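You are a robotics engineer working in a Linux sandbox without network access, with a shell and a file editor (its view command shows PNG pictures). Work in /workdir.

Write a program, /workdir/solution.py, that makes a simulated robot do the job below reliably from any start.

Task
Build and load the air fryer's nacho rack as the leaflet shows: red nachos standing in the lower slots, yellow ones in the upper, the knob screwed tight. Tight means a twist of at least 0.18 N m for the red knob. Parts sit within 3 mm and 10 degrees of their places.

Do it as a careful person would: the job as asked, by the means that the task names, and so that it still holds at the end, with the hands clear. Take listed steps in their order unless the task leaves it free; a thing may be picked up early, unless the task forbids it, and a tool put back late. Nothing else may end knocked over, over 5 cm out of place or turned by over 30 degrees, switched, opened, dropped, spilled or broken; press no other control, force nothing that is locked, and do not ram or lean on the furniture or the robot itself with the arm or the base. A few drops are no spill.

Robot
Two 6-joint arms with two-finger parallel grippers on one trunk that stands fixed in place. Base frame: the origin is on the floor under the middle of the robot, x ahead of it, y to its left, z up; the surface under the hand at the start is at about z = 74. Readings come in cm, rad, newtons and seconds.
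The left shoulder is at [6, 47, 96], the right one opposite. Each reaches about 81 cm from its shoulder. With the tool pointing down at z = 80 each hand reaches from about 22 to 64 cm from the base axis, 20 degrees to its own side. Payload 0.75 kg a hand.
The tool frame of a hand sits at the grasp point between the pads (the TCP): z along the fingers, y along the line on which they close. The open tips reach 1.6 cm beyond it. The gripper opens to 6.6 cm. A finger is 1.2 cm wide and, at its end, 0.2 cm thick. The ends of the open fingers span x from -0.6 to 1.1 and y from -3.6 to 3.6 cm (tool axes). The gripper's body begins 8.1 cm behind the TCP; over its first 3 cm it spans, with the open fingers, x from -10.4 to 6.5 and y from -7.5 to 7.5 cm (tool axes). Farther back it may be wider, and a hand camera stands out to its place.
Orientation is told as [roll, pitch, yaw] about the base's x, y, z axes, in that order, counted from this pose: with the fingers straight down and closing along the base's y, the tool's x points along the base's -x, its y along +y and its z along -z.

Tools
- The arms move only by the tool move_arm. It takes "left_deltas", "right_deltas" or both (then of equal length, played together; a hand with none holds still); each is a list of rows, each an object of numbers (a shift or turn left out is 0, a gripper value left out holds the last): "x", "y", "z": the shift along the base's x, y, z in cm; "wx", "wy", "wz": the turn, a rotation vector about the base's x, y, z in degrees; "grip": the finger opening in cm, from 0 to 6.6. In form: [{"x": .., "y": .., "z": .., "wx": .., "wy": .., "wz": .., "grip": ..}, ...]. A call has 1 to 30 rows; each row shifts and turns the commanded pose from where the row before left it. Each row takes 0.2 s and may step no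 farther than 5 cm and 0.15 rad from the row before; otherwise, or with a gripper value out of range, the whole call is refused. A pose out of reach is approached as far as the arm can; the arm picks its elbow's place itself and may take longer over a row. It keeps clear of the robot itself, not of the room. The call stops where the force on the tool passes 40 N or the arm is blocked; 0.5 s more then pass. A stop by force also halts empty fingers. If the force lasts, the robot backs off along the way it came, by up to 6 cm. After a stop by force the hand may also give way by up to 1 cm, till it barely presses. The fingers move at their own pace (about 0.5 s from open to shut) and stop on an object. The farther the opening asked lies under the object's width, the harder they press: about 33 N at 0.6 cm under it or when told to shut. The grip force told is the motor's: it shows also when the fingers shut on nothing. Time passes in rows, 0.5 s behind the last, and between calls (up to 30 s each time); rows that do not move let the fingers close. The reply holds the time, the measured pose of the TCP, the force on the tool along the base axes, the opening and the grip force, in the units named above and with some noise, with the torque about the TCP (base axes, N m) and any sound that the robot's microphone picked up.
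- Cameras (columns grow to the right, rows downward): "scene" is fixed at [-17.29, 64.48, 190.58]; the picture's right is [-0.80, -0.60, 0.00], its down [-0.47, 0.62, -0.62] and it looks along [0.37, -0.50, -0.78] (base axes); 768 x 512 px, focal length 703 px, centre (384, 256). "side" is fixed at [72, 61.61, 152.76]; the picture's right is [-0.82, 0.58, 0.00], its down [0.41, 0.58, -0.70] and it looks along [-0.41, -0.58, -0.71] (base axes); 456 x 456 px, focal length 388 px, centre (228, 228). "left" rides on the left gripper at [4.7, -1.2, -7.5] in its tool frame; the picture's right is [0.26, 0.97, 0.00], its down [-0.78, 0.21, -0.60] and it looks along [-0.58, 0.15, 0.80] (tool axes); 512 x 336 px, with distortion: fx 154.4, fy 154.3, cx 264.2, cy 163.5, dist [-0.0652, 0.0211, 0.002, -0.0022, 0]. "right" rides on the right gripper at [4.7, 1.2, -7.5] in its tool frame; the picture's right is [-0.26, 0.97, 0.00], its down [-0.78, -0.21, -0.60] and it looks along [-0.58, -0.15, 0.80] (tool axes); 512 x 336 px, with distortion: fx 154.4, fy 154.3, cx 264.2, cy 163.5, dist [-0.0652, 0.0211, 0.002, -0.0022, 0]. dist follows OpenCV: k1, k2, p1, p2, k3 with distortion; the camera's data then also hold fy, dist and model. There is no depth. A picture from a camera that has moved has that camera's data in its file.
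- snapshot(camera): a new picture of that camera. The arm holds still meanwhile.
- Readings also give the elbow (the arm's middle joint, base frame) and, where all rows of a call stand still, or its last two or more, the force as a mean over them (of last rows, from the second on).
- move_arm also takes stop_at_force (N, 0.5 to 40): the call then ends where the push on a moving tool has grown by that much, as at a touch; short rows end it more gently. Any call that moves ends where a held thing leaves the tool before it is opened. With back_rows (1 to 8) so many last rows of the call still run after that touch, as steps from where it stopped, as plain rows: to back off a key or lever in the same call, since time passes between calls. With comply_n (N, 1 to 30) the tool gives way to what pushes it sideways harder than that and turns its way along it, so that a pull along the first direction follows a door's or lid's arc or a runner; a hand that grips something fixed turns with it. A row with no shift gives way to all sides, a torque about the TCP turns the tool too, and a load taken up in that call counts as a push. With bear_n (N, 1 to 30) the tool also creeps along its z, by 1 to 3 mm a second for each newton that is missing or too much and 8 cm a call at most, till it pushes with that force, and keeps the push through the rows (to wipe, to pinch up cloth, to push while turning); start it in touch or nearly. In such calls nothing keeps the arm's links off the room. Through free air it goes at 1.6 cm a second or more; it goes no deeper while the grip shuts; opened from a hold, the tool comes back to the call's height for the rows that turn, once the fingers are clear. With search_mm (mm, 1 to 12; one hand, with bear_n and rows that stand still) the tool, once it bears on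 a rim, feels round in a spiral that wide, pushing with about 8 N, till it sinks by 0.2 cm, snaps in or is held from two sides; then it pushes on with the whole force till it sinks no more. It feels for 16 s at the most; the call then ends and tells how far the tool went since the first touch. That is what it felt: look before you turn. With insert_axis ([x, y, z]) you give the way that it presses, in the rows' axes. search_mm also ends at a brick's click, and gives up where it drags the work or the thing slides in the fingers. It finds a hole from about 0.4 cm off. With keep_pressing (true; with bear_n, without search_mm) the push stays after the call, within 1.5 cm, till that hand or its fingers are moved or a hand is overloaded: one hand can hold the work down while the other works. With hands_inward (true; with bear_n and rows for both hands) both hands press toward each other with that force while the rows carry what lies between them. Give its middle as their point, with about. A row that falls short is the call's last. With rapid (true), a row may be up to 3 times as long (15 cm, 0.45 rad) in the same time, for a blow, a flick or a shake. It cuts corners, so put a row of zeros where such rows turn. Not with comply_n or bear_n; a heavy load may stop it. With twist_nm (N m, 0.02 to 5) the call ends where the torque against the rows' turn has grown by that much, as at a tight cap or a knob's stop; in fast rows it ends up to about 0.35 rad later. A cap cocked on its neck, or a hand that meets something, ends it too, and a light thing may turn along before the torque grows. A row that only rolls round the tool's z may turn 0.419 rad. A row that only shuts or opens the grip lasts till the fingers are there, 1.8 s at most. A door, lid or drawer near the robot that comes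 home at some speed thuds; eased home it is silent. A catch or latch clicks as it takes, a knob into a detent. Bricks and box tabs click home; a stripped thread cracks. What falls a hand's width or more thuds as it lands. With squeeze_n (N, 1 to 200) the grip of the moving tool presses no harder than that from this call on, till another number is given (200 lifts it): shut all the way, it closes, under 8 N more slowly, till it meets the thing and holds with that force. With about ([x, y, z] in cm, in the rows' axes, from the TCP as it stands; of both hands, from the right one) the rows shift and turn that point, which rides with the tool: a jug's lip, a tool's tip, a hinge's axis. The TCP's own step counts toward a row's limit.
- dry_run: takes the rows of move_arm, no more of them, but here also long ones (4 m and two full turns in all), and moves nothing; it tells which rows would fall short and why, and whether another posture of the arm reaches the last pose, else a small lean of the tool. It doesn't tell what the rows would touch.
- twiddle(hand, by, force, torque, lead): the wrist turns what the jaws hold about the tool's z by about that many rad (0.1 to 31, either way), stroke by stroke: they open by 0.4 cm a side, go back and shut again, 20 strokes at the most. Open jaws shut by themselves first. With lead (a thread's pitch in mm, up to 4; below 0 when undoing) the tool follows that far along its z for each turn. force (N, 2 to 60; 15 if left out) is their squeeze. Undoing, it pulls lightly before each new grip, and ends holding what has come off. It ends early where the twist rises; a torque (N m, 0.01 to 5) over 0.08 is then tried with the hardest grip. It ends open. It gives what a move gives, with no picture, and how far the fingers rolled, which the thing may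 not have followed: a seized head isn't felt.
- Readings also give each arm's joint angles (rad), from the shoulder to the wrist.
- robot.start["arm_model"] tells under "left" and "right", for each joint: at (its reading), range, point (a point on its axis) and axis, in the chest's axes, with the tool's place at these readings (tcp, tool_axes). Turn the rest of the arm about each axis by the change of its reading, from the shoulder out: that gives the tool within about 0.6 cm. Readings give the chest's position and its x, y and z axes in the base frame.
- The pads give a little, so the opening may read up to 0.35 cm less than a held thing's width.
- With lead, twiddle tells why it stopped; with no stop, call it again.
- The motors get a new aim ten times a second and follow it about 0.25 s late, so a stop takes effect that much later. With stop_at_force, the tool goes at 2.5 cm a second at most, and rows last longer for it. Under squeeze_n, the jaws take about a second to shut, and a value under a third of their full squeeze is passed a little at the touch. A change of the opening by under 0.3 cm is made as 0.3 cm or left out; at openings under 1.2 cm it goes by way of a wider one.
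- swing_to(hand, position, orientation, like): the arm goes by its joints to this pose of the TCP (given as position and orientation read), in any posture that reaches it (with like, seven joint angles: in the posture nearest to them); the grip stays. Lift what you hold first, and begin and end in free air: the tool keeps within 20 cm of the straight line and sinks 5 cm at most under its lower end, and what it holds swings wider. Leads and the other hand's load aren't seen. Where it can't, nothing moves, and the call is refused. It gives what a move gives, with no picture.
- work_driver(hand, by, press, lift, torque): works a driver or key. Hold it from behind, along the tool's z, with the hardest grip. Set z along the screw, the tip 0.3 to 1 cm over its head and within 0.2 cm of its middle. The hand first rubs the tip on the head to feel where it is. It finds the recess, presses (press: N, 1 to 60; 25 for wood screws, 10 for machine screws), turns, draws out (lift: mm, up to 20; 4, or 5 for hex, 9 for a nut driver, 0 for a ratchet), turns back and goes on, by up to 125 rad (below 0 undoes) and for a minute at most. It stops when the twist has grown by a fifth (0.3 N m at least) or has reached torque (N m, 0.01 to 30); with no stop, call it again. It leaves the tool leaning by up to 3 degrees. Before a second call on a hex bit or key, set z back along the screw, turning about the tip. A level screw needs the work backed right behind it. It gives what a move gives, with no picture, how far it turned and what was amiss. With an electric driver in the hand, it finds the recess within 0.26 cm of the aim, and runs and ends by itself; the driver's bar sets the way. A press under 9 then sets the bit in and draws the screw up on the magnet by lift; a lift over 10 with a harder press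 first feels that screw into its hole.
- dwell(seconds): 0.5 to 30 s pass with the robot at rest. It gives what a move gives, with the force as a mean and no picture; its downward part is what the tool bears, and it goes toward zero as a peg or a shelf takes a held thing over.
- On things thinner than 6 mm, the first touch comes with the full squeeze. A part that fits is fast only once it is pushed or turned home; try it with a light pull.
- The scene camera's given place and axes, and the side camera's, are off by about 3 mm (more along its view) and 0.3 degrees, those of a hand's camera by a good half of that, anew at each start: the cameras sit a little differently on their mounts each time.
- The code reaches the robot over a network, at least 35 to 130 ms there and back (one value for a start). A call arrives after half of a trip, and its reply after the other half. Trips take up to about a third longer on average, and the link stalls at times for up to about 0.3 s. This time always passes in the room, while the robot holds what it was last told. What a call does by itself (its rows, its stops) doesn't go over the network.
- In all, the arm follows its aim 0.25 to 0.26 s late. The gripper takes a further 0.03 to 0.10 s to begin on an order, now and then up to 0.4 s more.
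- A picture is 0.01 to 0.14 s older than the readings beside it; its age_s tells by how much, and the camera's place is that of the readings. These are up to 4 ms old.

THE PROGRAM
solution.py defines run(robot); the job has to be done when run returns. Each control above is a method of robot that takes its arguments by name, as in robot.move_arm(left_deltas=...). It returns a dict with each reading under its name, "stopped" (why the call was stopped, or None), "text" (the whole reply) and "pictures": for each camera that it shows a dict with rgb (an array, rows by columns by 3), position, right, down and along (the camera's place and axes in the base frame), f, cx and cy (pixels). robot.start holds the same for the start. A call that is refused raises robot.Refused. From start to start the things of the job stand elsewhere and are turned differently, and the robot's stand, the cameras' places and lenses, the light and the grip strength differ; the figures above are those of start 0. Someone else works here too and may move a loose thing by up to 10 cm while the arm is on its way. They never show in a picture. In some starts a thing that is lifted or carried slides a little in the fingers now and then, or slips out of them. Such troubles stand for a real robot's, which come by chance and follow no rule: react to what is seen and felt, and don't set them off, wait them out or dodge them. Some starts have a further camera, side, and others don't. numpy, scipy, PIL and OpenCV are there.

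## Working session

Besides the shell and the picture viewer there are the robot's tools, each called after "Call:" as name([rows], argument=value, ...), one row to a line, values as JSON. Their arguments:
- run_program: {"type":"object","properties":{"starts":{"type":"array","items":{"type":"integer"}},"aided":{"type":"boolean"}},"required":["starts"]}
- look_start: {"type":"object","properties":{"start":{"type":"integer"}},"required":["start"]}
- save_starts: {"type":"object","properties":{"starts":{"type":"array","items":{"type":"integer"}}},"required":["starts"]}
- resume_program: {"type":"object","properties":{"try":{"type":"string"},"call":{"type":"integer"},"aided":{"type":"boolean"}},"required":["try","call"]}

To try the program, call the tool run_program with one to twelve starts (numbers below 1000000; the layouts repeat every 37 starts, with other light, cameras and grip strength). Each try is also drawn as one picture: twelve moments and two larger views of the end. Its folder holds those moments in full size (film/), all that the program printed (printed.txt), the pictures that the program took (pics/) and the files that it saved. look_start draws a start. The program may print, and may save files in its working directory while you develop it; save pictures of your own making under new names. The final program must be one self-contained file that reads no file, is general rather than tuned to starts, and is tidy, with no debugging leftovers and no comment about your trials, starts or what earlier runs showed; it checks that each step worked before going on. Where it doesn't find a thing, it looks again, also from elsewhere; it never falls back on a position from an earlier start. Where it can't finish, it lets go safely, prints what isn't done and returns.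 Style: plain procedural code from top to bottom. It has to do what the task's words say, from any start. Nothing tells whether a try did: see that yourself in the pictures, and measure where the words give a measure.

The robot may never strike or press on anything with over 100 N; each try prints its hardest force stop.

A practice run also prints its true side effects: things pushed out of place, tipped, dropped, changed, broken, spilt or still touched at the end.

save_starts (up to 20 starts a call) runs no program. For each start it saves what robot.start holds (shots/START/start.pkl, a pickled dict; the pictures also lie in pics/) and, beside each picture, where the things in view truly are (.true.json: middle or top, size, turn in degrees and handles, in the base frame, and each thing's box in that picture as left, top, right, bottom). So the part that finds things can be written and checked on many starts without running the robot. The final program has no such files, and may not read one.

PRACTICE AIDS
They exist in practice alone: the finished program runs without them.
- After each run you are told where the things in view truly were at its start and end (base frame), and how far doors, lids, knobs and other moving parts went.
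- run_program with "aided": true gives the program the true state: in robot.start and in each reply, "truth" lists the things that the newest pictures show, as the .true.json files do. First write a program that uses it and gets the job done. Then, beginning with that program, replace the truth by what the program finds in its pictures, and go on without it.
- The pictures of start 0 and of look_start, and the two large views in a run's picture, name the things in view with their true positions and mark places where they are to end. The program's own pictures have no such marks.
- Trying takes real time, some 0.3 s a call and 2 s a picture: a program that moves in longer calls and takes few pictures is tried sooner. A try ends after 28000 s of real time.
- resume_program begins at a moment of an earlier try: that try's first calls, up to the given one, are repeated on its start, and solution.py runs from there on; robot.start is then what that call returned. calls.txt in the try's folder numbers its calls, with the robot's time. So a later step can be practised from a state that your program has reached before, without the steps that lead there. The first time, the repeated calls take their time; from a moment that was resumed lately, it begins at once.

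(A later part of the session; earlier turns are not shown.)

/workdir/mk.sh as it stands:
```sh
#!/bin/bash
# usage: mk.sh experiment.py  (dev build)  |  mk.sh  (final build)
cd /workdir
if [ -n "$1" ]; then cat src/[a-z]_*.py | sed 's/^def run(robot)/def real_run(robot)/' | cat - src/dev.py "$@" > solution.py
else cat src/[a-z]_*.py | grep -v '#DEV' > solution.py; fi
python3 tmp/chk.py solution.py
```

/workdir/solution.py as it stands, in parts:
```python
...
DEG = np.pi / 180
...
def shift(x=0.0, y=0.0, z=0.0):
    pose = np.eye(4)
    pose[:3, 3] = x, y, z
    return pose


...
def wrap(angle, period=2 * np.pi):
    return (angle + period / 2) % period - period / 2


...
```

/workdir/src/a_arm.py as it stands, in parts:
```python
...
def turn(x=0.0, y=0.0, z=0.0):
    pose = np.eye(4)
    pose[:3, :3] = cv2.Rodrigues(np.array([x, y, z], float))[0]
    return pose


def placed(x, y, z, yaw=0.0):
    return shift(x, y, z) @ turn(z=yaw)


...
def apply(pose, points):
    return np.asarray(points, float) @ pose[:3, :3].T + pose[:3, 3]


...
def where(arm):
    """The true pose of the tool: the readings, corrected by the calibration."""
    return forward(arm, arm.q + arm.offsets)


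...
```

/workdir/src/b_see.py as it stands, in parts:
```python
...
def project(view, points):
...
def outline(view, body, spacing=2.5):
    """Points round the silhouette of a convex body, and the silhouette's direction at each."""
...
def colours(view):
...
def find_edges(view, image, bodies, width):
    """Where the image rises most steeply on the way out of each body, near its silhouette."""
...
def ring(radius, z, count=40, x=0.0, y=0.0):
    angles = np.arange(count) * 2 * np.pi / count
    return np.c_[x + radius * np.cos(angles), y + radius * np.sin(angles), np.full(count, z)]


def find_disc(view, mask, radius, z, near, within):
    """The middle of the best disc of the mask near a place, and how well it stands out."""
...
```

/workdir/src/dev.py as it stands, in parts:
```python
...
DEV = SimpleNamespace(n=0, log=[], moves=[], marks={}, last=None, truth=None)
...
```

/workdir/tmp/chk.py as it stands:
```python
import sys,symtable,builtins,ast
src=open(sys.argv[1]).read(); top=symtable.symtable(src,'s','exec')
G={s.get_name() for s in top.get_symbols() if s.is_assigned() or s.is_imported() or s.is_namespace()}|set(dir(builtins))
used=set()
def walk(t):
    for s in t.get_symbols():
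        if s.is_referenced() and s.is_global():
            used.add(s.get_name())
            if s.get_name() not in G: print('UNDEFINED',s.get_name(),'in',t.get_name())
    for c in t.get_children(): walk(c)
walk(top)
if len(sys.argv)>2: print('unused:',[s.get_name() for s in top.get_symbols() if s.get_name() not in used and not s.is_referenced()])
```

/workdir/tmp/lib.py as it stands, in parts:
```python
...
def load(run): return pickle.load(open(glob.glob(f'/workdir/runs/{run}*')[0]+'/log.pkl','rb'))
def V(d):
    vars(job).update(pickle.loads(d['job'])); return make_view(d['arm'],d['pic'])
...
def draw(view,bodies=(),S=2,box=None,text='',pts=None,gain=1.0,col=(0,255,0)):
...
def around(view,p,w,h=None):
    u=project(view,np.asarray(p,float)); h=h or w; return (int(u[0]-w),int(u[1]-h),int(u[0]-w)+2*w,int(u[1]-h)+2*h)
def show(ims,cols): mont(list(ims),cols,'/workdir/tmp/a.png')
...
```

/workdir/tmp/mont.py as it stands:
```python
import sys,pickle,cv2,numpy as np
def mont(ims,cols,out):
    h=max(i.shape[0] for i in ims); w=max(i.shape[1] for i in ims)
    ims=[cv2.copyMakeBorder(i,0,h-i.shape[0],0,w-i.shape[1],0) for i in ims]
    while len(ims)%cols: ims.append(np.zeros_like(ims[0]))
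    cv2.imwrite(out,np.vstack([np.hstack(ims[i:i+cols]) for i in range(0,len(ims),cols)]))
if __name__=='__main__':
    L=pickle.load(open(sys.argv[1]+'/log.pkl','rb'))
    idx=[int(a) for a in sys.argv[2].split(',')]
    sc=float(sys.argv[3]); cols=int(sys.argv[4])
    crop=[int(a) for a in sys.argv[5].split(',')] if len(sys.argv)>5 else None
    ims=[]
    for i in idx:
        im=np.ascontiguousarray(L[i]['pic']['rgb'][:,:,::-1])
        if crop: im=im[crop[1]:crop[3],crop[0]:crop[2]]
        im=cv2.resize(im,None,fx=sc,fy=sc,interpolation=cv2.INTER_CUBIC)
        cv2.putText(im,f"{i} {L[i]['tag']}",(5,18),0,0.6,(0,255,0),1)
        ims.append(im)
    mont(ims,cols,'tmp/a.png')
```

Call:
run_program(starts=[0], aided=true)

```text
start 0: the program ran to its end; ended at 234 s after 147 calls; force stops 0; side effects: none; picture: runs/013_start0/film.png
truly, at the start (base frame, cm): black drip pan middle [47.0, -3.0, 79.1], turned -90.0 degrees; round slotted rack middle [45.4, 17.8, 75.0], turned -90.0 degrees; round slotted rack middle [46.2, -24.8, 75.0], turned 82.0 degrees; black riser middle [29.5, -22.1, 75.8], turned -97.0 degrees; red chilli nacho middle [28.4, 35.7, 77.5], turned -88.0 degrees; red chilli nacho middle [34.6, 35.9, 77.5], turned -88.0 degrees; red chilli nacho middle [37.7, 36.0, 77.5], turned -88.0 degrees; red chilli nacho middle [47.0, 36.4, 77.5], turned -88.0 degrees; red chilli nacho middle [40.3, -40.7, 77.5], turned -92.0 degrees; red chilli nacho middle [49.6, -40.9, 77.5], turned -92.0 degrees; red chilli nacho middle [52.7, -41.0, 77.5], turned -92.0 degrees; red chilli nacho middle [58.9, -41.2, 77.5], turned -92.0 degrees; yellow corn nacho middle [31.5, 35.8, 77.5], turned -88.0 degrees; yellow corn nacho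 middle [40.8, 36.2, 77.5], turned -88.0 degrees; yellow corn nacho middle [43.9, 36.3, 77.5], turned -88.0 degrees; yellow corn nacho middle [50.1, 36.5, 77.5], turned -88.0 degrees
truly, at the end (base frame, cm): black drip pan middle [47.0, -3.0, 79.1], turned -90.0 degrees; round slotted rack middle [45.4, 17.8, 75.0], turned -90.0 degrees; round slotted rack middle [46.2, -24.8, 75.0], turned 82.0 degrees; black riser middle [29.5, -22.1, 75.8], turned -97.0 degrees; red chilli nacho middle [28.4, 35.7, 77.5], turned -88.0 degrees; red chilli nacho middle [34.6, 35.9, 77.5], turned -88.0 degrees; red chilli nacho middle [37.7, 36.0, 77.5], turned -88.0 degrees; red chilli nacho middle [47.0, 36.4, 77.5], turned -88.0 degrees; red chilli nacho middle [40.3, -40.7, 77.5], turned -92.0 degrees; red chilli nacho middle [49.6, -40.9, 77.5], turned -92.0 degrees; red chilli nacho middle [52.7, -41.0, 77.5], turned -92.0 degrees; red chilli nacho middle [58.9, -41.2, 77.5], turned -92.0 degrees; yellow corn nacho middle [31.5, 35.8, 77.5], turned -88.0 degrees; yellow corn nacho middle [40.8, 36.2, 77.5], turned -88.0 degrees; yellow corn nacho middle [43.9, 36.3, 77.5], turned -88.0 degrees; yellow corn nacho middle [50.1, 36.5, 77.5], turned -88.0 degrees
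.09  0.55] 2.910869087036504 [-0.16  4.61  1.89 46.47 39.25  8.88]
7 [44.95 18.56 74.23 -0.26  0.16  0.5 ] 2.9655649457325053 [-0.2   3.85  2.54 46.81 39.09  7.84]
8 [44.94 18.59 74.3   0.02 -0.07  0.66] 3.020915539081669 [-0.2   4.02  2.38 46.73 39.13  7.77]
rack [44.94 18.56 74.28  0.    0.    0.63] lens [ 0.02 -0.08  0.31 -0.01  0.22  0.16]
0 [ 46.07 -25.57  74.28  -1.83   0.68  -1.96] 0.04550864383337218 [ -0.19   0.69  -0.03  23.2  -26.65  -0.64]
1 [ 46.62 -24.55  74.28  -0.09   0.1   -2.52] 0.2479309294466936 [ -0.01   1.13  -0.13  23.27 -27.57  24.91]
2 [ 46.66 -24.42  74.27   0.17   0.16  -3.97] 0.42416818427417624 [  0.03   1.03  -0.22  21.81 -29.07  39.28]
3 [ 46.72 -24.59  74.3   -0.74  -1.21  -5.19] 0.4132300449216724 [ -0.     1.49  -3.63  20.79 -26.45  98.59]
4 [ 46.74 -24.59  74.34   0.03  -0.15  -8.13] 0.7837502869675994 [ -0.01   1.11  -3.52  20.22 -26.24  99.57]
5 [ 46.72 -24.55  74.29   0.16   0.07  -8.15] 0.8105300041455266 [  0.     1.91  -4.56  20.03 -25.46  98.43]
6 [ 46.78 -24.51  74.29  -0.21   0.14  -8.11] 0.7995115976197148 [  0.01   1.12  -4.49  19.78 -25.68  96.29]
7 [ 46.79 -24.52  74.28  -0.09   0.25  -8.01] 0.9899394945207033 [  0.     0.32  -3.83  19.66 -25.87  95.29]
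8 [ 46.79 -24.55  74.28  -0.03   0.31  -7.86] 1.221156940816771 [ -0.    -0.77  -2.72  19.61 -26.22  95.96]
rack [ 46.77 -24.55  74.31   0.     0.    -7.95] lens [-0.03 -0.04  0.11  0.    0.07  0.09]
MARK cal 38 t 59.0
[ -3.    1.3 -13.5  -0.7   2.   -0.2] 3 [ 0.1 -0.2  1.1  0.1  0.   0.2] down [-2.6 -0.5 -2.3  0.   0.1 -0.2]
[ 0.6 -0.9  6.   2.   3.4 -0. ] 4 [ 0.3  0.3 -0.4 -0.1 -0.2 -0.1] down [-2.3  0.5  1.3 -0.   0.1 -0.1]
[ 1.8  2.2  1.9 -0.3 -0.1  0.2] 6 [-0.4  0.8  2.   0.1  0.   0. ] down [ 0.4 -0.2  5.1 -0.1 -0.6 -0. ]
[ 0.4 -1.1  4.5  0.8 -0.6 -0.1] 4 [ 0.5  0.3 -1.2 -0.2 -0.   0.1] down [-2.   1.6  1.6  0.2 -0.  -0.1]
[ 1.2 -2.1  7.1 -0.9 -0.4  0.1] 2 [-0.3 -0.3  0.1  0.1  0.  -0. ] down [ 0.6 -0.3 -0.1 -0.3  0.2 -0.3]
[  0.7   0.4 -12.4   0.2   1.1  -0. ] 6 [-0.4  0.6  1.3  0.   0.3  0.1] down [-0.1  0.4  0.9 -0.1 -0.5  0. ]
[ 0.7 -2.  -1.2 -0.5  0.1  0.3] 3 [ 0.1 -0.1 -1.   0.4  0.3  0.2] down [-1.2 -0.6  3.5 -0.3 -0.4 -0. ]
[ 1.7  1.3  1.4 -0.2 -0.1  0. ] 1 [ 0.   0.6  1.2 -0.1 -0.1  0. ] down [-0.9 -0.4  3.9  0.   0.1 -0. ]
[-2.3 -0.3 -4.   0.8  0.8 -0.2] 5 [-0.1 -0.5 -0.3 -0.   0.  -0.2] down [ 0.4 -0.3  1.6  0.2 -0.2  0. ]
[-1.1 -2.4 -2.6 -0.7  0.5  0. ] 6 [ 0.6  0.1  1.4 -0.3 -0.2 -0. ] down [ 1.2  0.3  3.6  0.4 -0.4 -0.1]
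[47.0, -3.0, 79.1]
```

```bash
cd /workdir; cat > tmp/t4.py <<'E'
from lib import *
L=load('013'); print(len(L))
pan=np.array([47.55,-2.6,0]); ims=[]
for d in L[18:25]:
    v=V(d); ims.append(draw(v,S=1.5,box=(110,0,420,220),gain=1.8,text=str(d['n'])))
for d in L[25:32]:
    v=V(d); ims.append(draw(v,S=4.5,box=(215,45,318,118),gain=1.2,text=str(d['n'])))
show(ims[1:7]+ims[8:11]+ims[12:14],4)
E
python3 tmp/t4.py
```

```text
38
```

View /workdir/tmp/a.png

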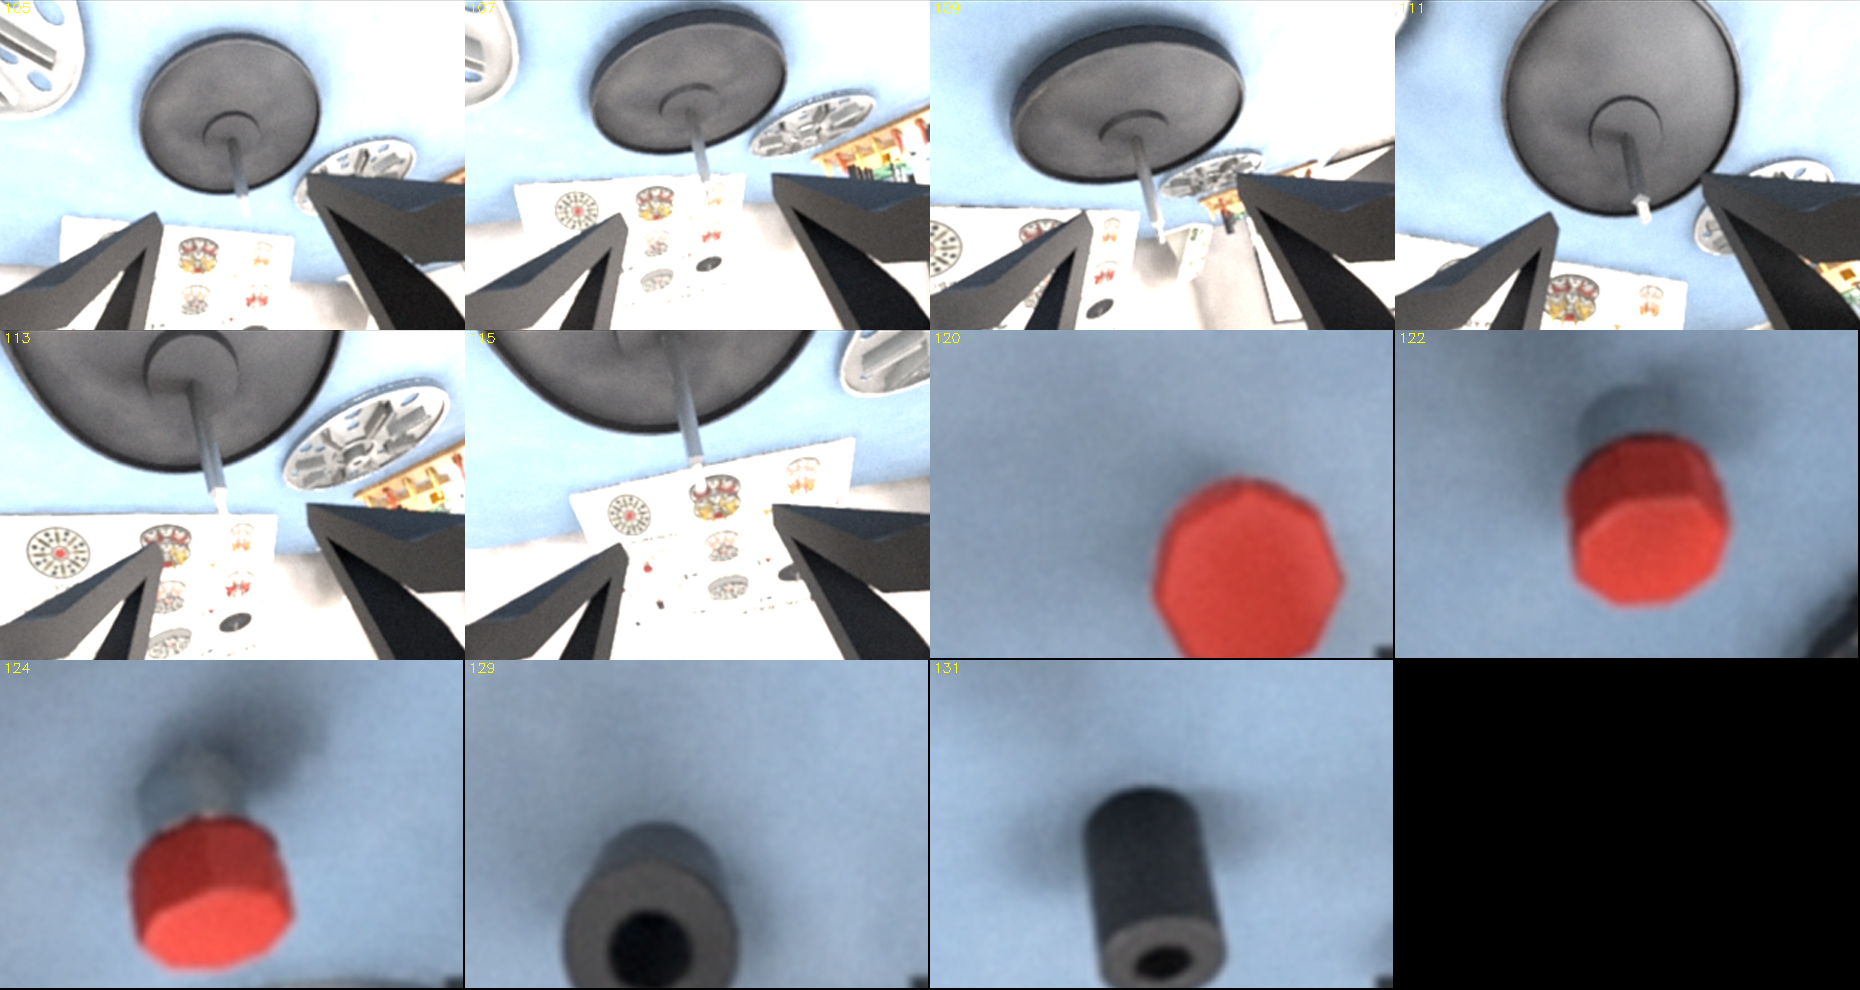

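```bash
cd /workdir; cat >> tmp/lib.py <<'E'
def fitdims(views,paint,make,x0,widths=(6,4,3,2,1.5,1.5)):
    x=np.array(x0,float); ims=[np.where(v.clear,gaussian_filter(paint(v),.6),np.nan) for v in views]
    for w in widths:
        E=[find_edges(v,im,make(x),w) for v,im in zip(views,ims)]
        def res(x):
            o=[]
            for v,(P,px,n,_) in zip(views,E):
                if not len(px): continue
                best=np.full(len(px),1e9)
                for b in make(x):
                    C=project(v,outline(v,b,0.5)[0]).astype(np.float32)
                    d=np.array([cv2.pointPolygonTest(C,(float(a),float(c)),True) for a,c in px]); best=np.where(abs(d)<abs(best),d,best)
                o.append(best)
            return np.concatenate(o)
        r=least_squares(res,x,loss='cauchy',f_scale=w/4,diff_step=None,x_scale=1,jac=lambda x:np.array([(res(x+e*.01)-res(x-e*.01))/.02 for e in np.eye(len(x))]).T,max_nfev=8); x=r.x
    return x,np.median(abs(r.fun))
E
cat > tmp/t5.py <<'E'
from lib import *
L=load('013'); Vs=[V(d) for d in L[18:]]
B=lambda v:v.rgb[...,2]
pan=lambda x:[np.r_[ring(x[2],74,60,x[0],x[1]),ring(x[3],74+x[4],60,x[0],x[1])]]
xp,r=fitdims(Vs[:7],B,pan,[47.6,-2.7,9,9,1.7]); print('pan',xp,r)
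RG=lambda v:v.rgb[...,1]-v.rgb[...,0]
kn=lambda x:[apply(placed(x[0],x[1],0,x[5]),np.r_[ring(x[2],x[3],8),ring(x[2],x[4],8)])]
c,s=find_disc(Vs[7],colours(Vs[7]).red,1.5,77,(35,-13),5)
best=min((fitdims(Vs[7:11],RG,kn,[c[0],c[1],1.6,75.8,77.2,a]) for a in (0,.4)),key=lambda t:t[1]); xk=best[0]; print('knob',best)
ri=lambda x:[np.r_[ring(x[2],74,30,x[0],x[1]),ring(x[2],x[3],30,x[0],x[1])]]
xr,r=fitdims(Vs[11:14],B,ri,[29.9,-21.9,1.35,77.6]); print('riser',xr,r)
ims=[]
post=lambda w,z0,z1:apply(placed(xp[0],xp[1],0,0),np.r_[ring(w*.7071,z0,4),ring(w*.7071,z1,4)]@turn(z=np.pi/4)[:3,:3])
for v in (Vs[3],Vs[4],Vs[5]): ims.append(draw(v,[post(.88,75.5,83),ring(.3,84.1,12,*xp[:2])],S=7,box=around(v,[*xp[:2],82],22,26)))
for v in (Vs[2],Vs[4]): ims.append(draw(v,[ring(2.5,75.3,30,*xp[:2])],S=3.5,gain=2,box=around(v,[*xp[:2],75.3],44,52)))
for v in Vs[8:11]: ims.append(draw(v,kn(xk)+[ring(1.2,74,20,*xk[:2])],S=6,gain=1.3,box=around(v,[*xk[:2],76],26,30)))
for v in Vs[12:14]: ims.append(draw(v,ri(xr)+[ring(.68,77.6,20,*xr[:2])],S=6,gain=1.6,box=around(v,[*xr[:2],76],26,30)))
show(ims,5); import shutil; shutil.copy('tmp/a.png','tmp/b.png')
show([draw(v,S=1.6,box=(70,0,460,190)) for v in Vs[14:20]],3)
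E
python3 tmp/t5.py
```

```text
pan [47.42 -2.72  8.77  8.94  1.43] 0.14331885073397574
knob (array([ 33.75, -12.36,   1.4 ,  75.75,  77.06,  -0.06]), np.float64(0.17058564245316254))
riser [ 30.05 -21.96   1.33  77.53] 0.13993332652810372
```

View /workdir/tmp/b.png

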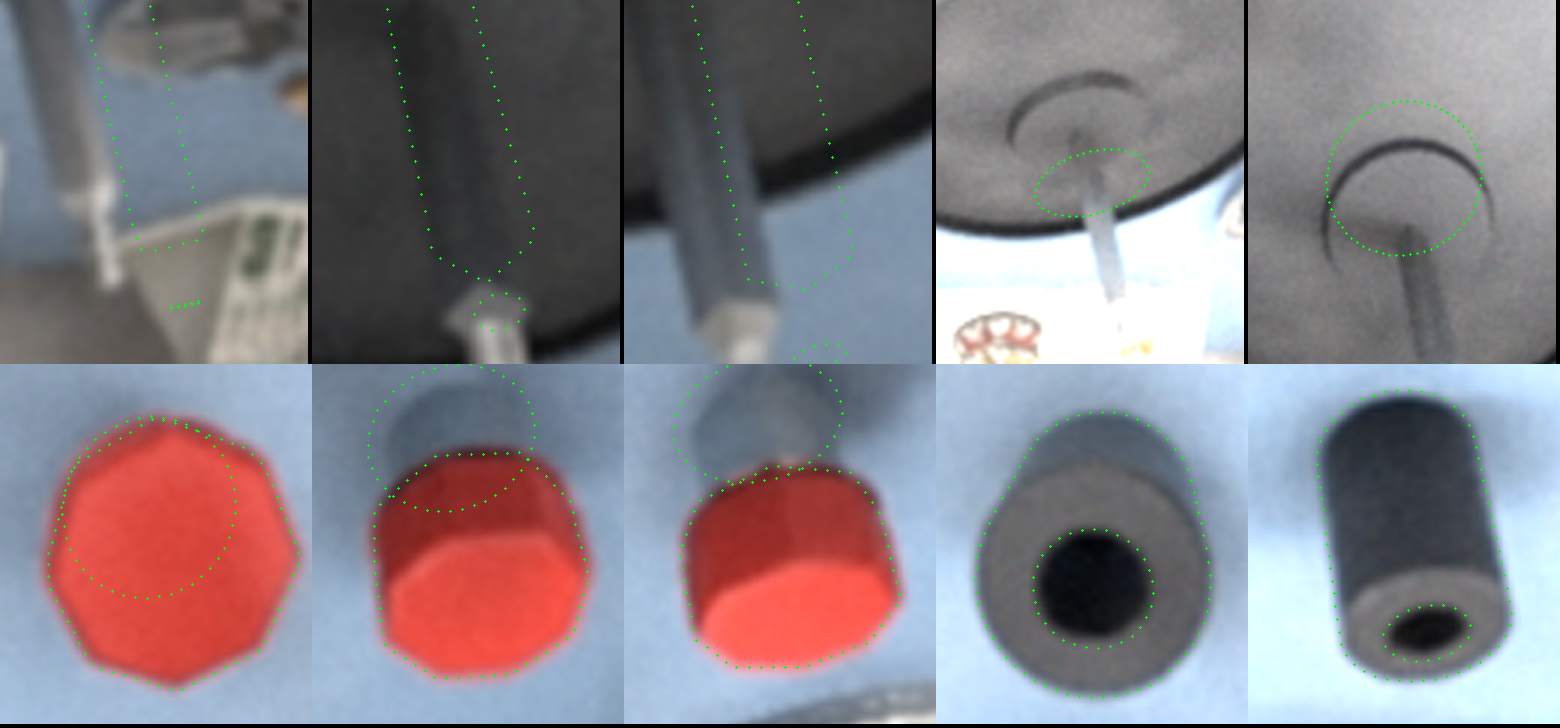

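View /workdir/tmp/a.png

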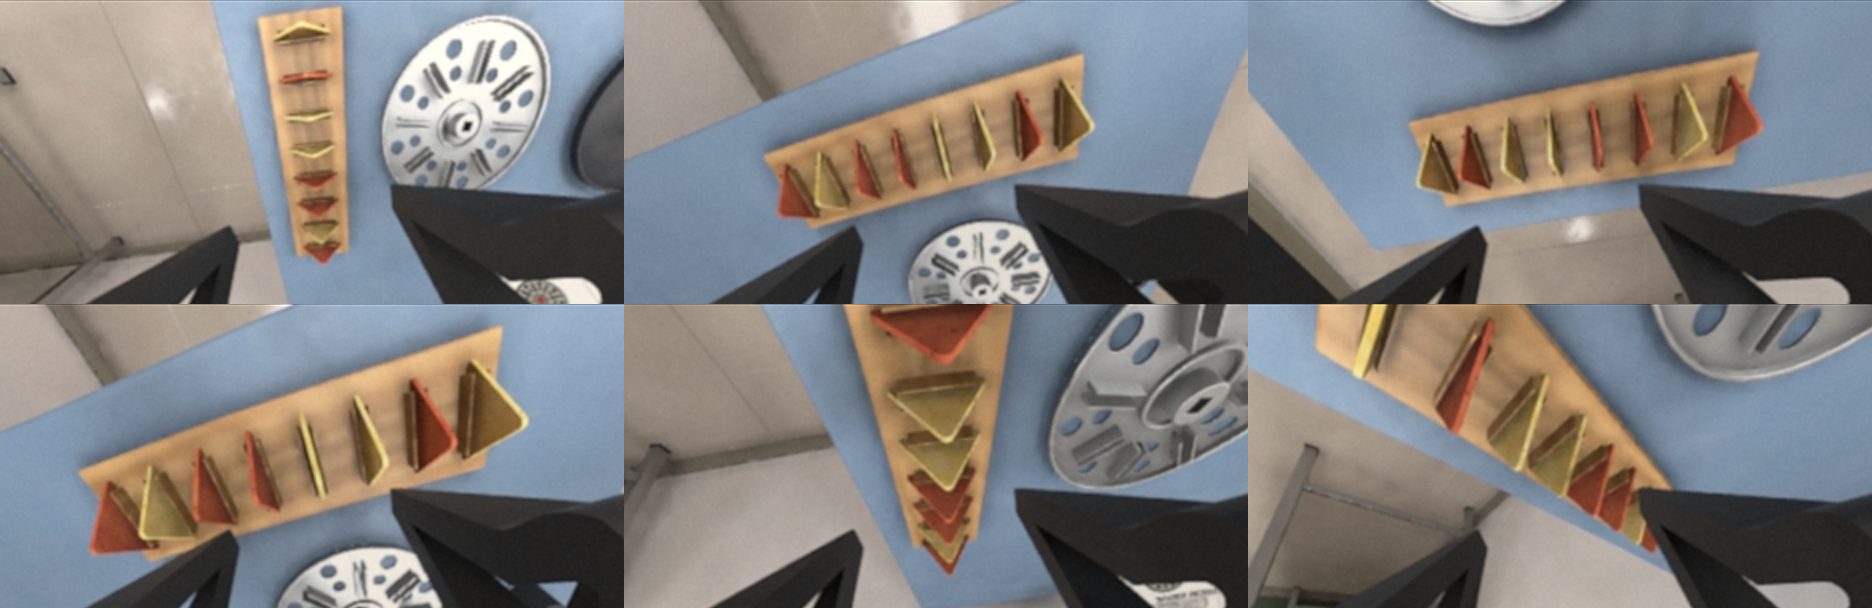

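```bash
cd /workdir
cat > tmp/t6.py <<'E'
from lib import *
import lib
_inv=lib.inverse
def inv2(arm,pose):
    q=_inv(arm,pose)
    if abs(q[3])>np.pi/2: q[3]=wrap(q[3]+np.pi); q[4]=-q[4]; q[5]=wrap(q[5]+np.pi)
    return q
lib.inverse=inv2
L=load('013'); Vs=[V(d) for d in L]
print([(int(v.q[3]/DEG),int(v.q[4]/DEG)) for v in Vs[:25]])
Vs=Vs[18:]
B=lambda v:v.rgb[...,2]
ok=[v for v in Vs[:7] if abs(v.q[4])>.12]
pan=lambda x:[np.r_[ring(x[2],74,60,x[0],x[1]),ring(x[3],74+x[4],60,x[0],x[1])]]
xp,r=fitdims(ok,B,pan,[47.6,-2.7,9,9,1.5]); print('pan',xp,r,len(ok))
ims=[]
post=lambda w,z0,z1:apply(placed(xp[0],xp[1],0,0),np.r_[ring(w*.7071,z0,4),ring(w*.7071,z1,4)]@turn(z=np.pi/4)[:3,:3])
for v in (Vs[3],Vs[4],Vs[5]): ims.append(draw(v,[post(.88,75.5,82.7),ring(.25,84.1,12,*xp[:2])],S=7,box=around(v,[*xp[:2],82.5],22,26)))
for v in (Vs[2],Vs[4]): ims.append(draw(v,[ring(2.5,75.0,30,*xp[:2])],S=3.5,gain=2,box=around(v,[*xp[:2],75.3],44,52)))
W=lambda v:v.rgb[...,2]-v.rgb[...,0]
bd=lambda x:[apply(placed(x[0],x[1],74,x[2]),[(a*x[3]/2,b*x[4]/2,c*x[5]) for a in(-1,1) for b in(-1,1) for c in(0,1)])]
xb,r=fitdims(Vs[14:19],W,bd,[48.5,-40.4,-.03,25.6,6.2,1.2]); print('board',xb,r)
def tri(x):
    w,h,rr=x[0],x[1],x[2]; P=[]
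    for cx,cz in ((-w/2+rr,rr),(w/2-rr,rr),(0,h-rr)):
        for a in np.arange(12)*np.pi/6:
            for t in(-.15,.15): P.append((t,cx+rr*np.cos(a),cz+rr*np.sin(a)))
    return np.array(P)
def nachos(K): return lambda x:[apply(placed(*xb[:2],75.2,xb[2])@shift((k-3.5)*x[5]+x[3],x[4]),tri(x)) for k in K]
G=lambda v:v.rgb[...,1]-(v.rgb[...,0]+v.rgb[...,2])/2
xn,r=fitdims(Vs[15:20],G,nachos([1,4,5,7]),[5.2,4.5,.35,0,0,3.1]); print('red',xn,r)
xn,r=fitdims(Vs[15:20],lambda v:-G(v),nachos([0,2,3,6]),[5.2,4.5,.35,0,0,3.1]); print('yel',xn,r)
show(ims,5); import shutil; shutil.copy('tmp/a.png','tmp/b.png')
a=draw(Vs[17],nachos(range(8))(xn)+bd(xb),S=4,box=(110,10,420,170)); v=Vs[17]; v.rgb=np.repeat((128+3*G(v))[...,None],3,2)
show([a,draw(v,S=4,box=(110,10,420,170))],1)
E
python3 tmp/t6.py
```

```text
[(-1, 75), (-2, 66), (-2, 65), (20, 29), (-12, 3), (-33, 28), (-3, 63), (-1, 61), (-1, 51), (0, 69), (0, 66), (0, 65), (24, 30), (-9, 7), (-32, 30), (-2, 66), (0, 62), (0, 52), (0, 91), (-1, 30), (-1, -15), (-89, -32), (4, 51), (45, 2), (-86, 36)]
pan [47.38 -2.73  8.79  8.91  1.51] 0.17168344709523575 6
board [ 48.38 -40.61  -0.02  25.55   7.17   1.15] 0.11392561777061386
red [5.09 4.49 0.34 0.32 0.03 3.11] 0.18581266269155086
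yel [5.18 4.55 0.38 0.29 0.03 3.09] 0.21844362749848473
```

View /workdir/tmp/b.png

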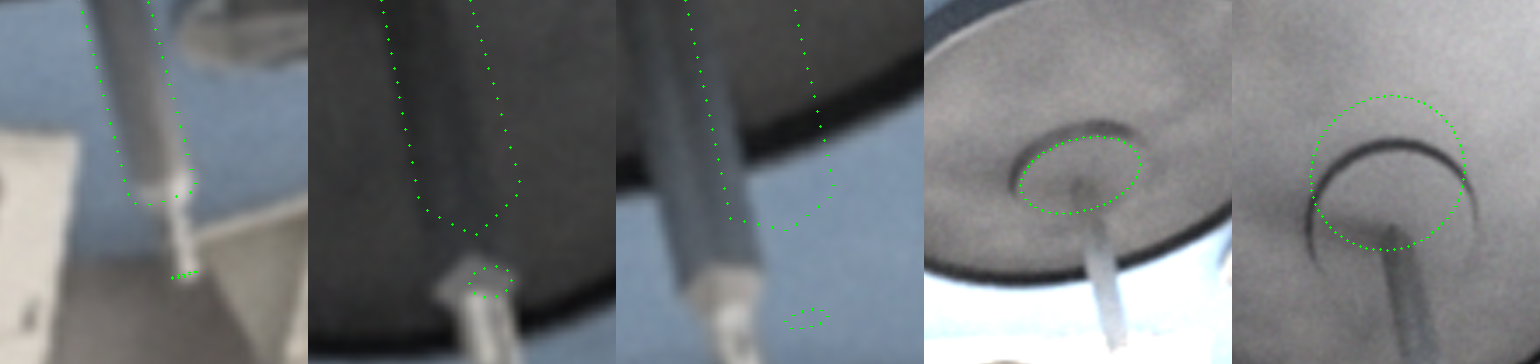

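View /workdir/tmp/a.png

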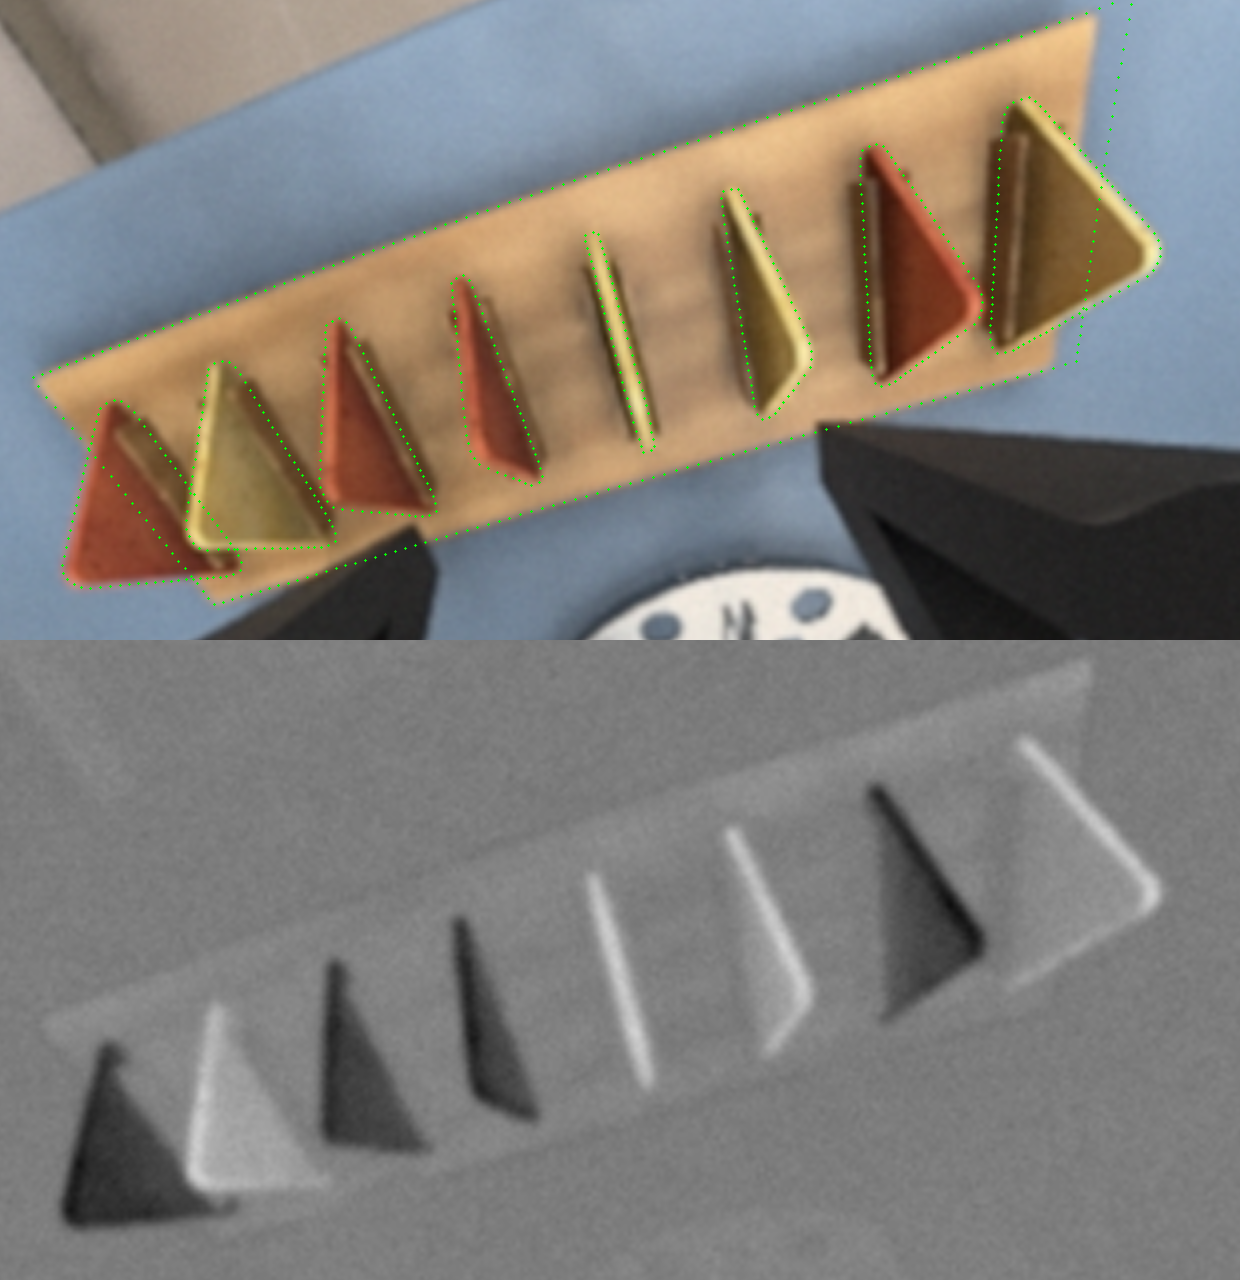

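```bash
cd /workdir; cat > tmp/t7.py <<'E'
from lib import *
import lib
M={m[0]:m for m in pickle.load(open('runs/013_start0/mov.pkl','rb'))}
L=load('013'); _inv=lib.inverse; Vs=[]
for d in L[18:25]:
    j=np.array(M[d['n']-1][3]['right_joint angles']); 
    def inv2(arm,pose):
        q=_inv(arm,pose)
        if abs(wrap(q[3]-j[4]))>np.pi/2: q[3]=wrap(q[3]+np.pi); q[4]=-q[4]; q[5]=wrap(q[5]+np.pi)
        return q
    lib.inverse=inv2; v=V(d); Vs.append(v); print(j/DEG,v.q/DEG)
B=lambda v:v.rgb[...,2]
pan=lambda x:[np.r_[ring(x[2],74,60,x[0],x[1]),ring(x[3],74+x[4],60,x[0],x[1])]]
xp,r=fitdims(Vs,B,pan,[47.6,-2.7,9,9,1.5]); print('pan',xp,r)
ims=[]
post=lambda w,z0,z1:apply(placed(xp[0],xp[1],0,0),np.r_[ring(w*.7071,z0,4),ring(w*.7071,z1,4)]@turn(z=np.pi/4)[:3,:3])
for v in (Vs[3],Vs[4],Vs[5]): ims.append(draw(v,[post(.8,75.5,82.7),ring(.25,84.1,12,*xp[:2])],S=7,box=around(v,[*xp[:2],82.5],22,26)))
for v in (Vs[2],Vs[4]): ims.append(draw(v,[ring(2.6,74.75,30,*xp[:2])],S=3.5,gain=2,box=around(v,[*xp[:2],75.3],44,52)))
show(ims,5)
E
python3 tmp/t7.py
```

```text
[46.93 41.83  0.   43.6  -0.69 91.5  -5.21] [46.91 52.85 32.65 -0.75 91.39 -5.16]
[ 47.1   18.51   0.   101.87  -1.2   30.88  -5.67] [46.98 29.6  90.88 -1.2  30.79 -5.65]
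[ 46.98  15.18   0.   127.88  -1.38 -14.78  -5.33] [ 46.88  26.45 116.72  -1.33 -15.02  -5.27]
[ 31.4   28.71   0.   110.92 -89.09 -32.03  53.69] [ 31.22  39.95  99.7  -89.11 -32.06  53.63]
[  44.52   38.1     0.     71.51 -175.33  -51.22  163.52] [  44.43   49.24   60.58 -175.34  -51.03  163.53]
[  46.29   27.67    0.    102.22 -136.08   -2.58  128.51] [  46.26   38.91   91.03 -134.31   -2.51  126.78]
[ 60.1   32.09   0.    97.8  -86.29  36.78 105.83] [ 60.08  43.42  86.52 -86.47  36.82 106.11]
pan [47.36 -2.76  8.76  8.9   1.53] 0.1583318451390332
```

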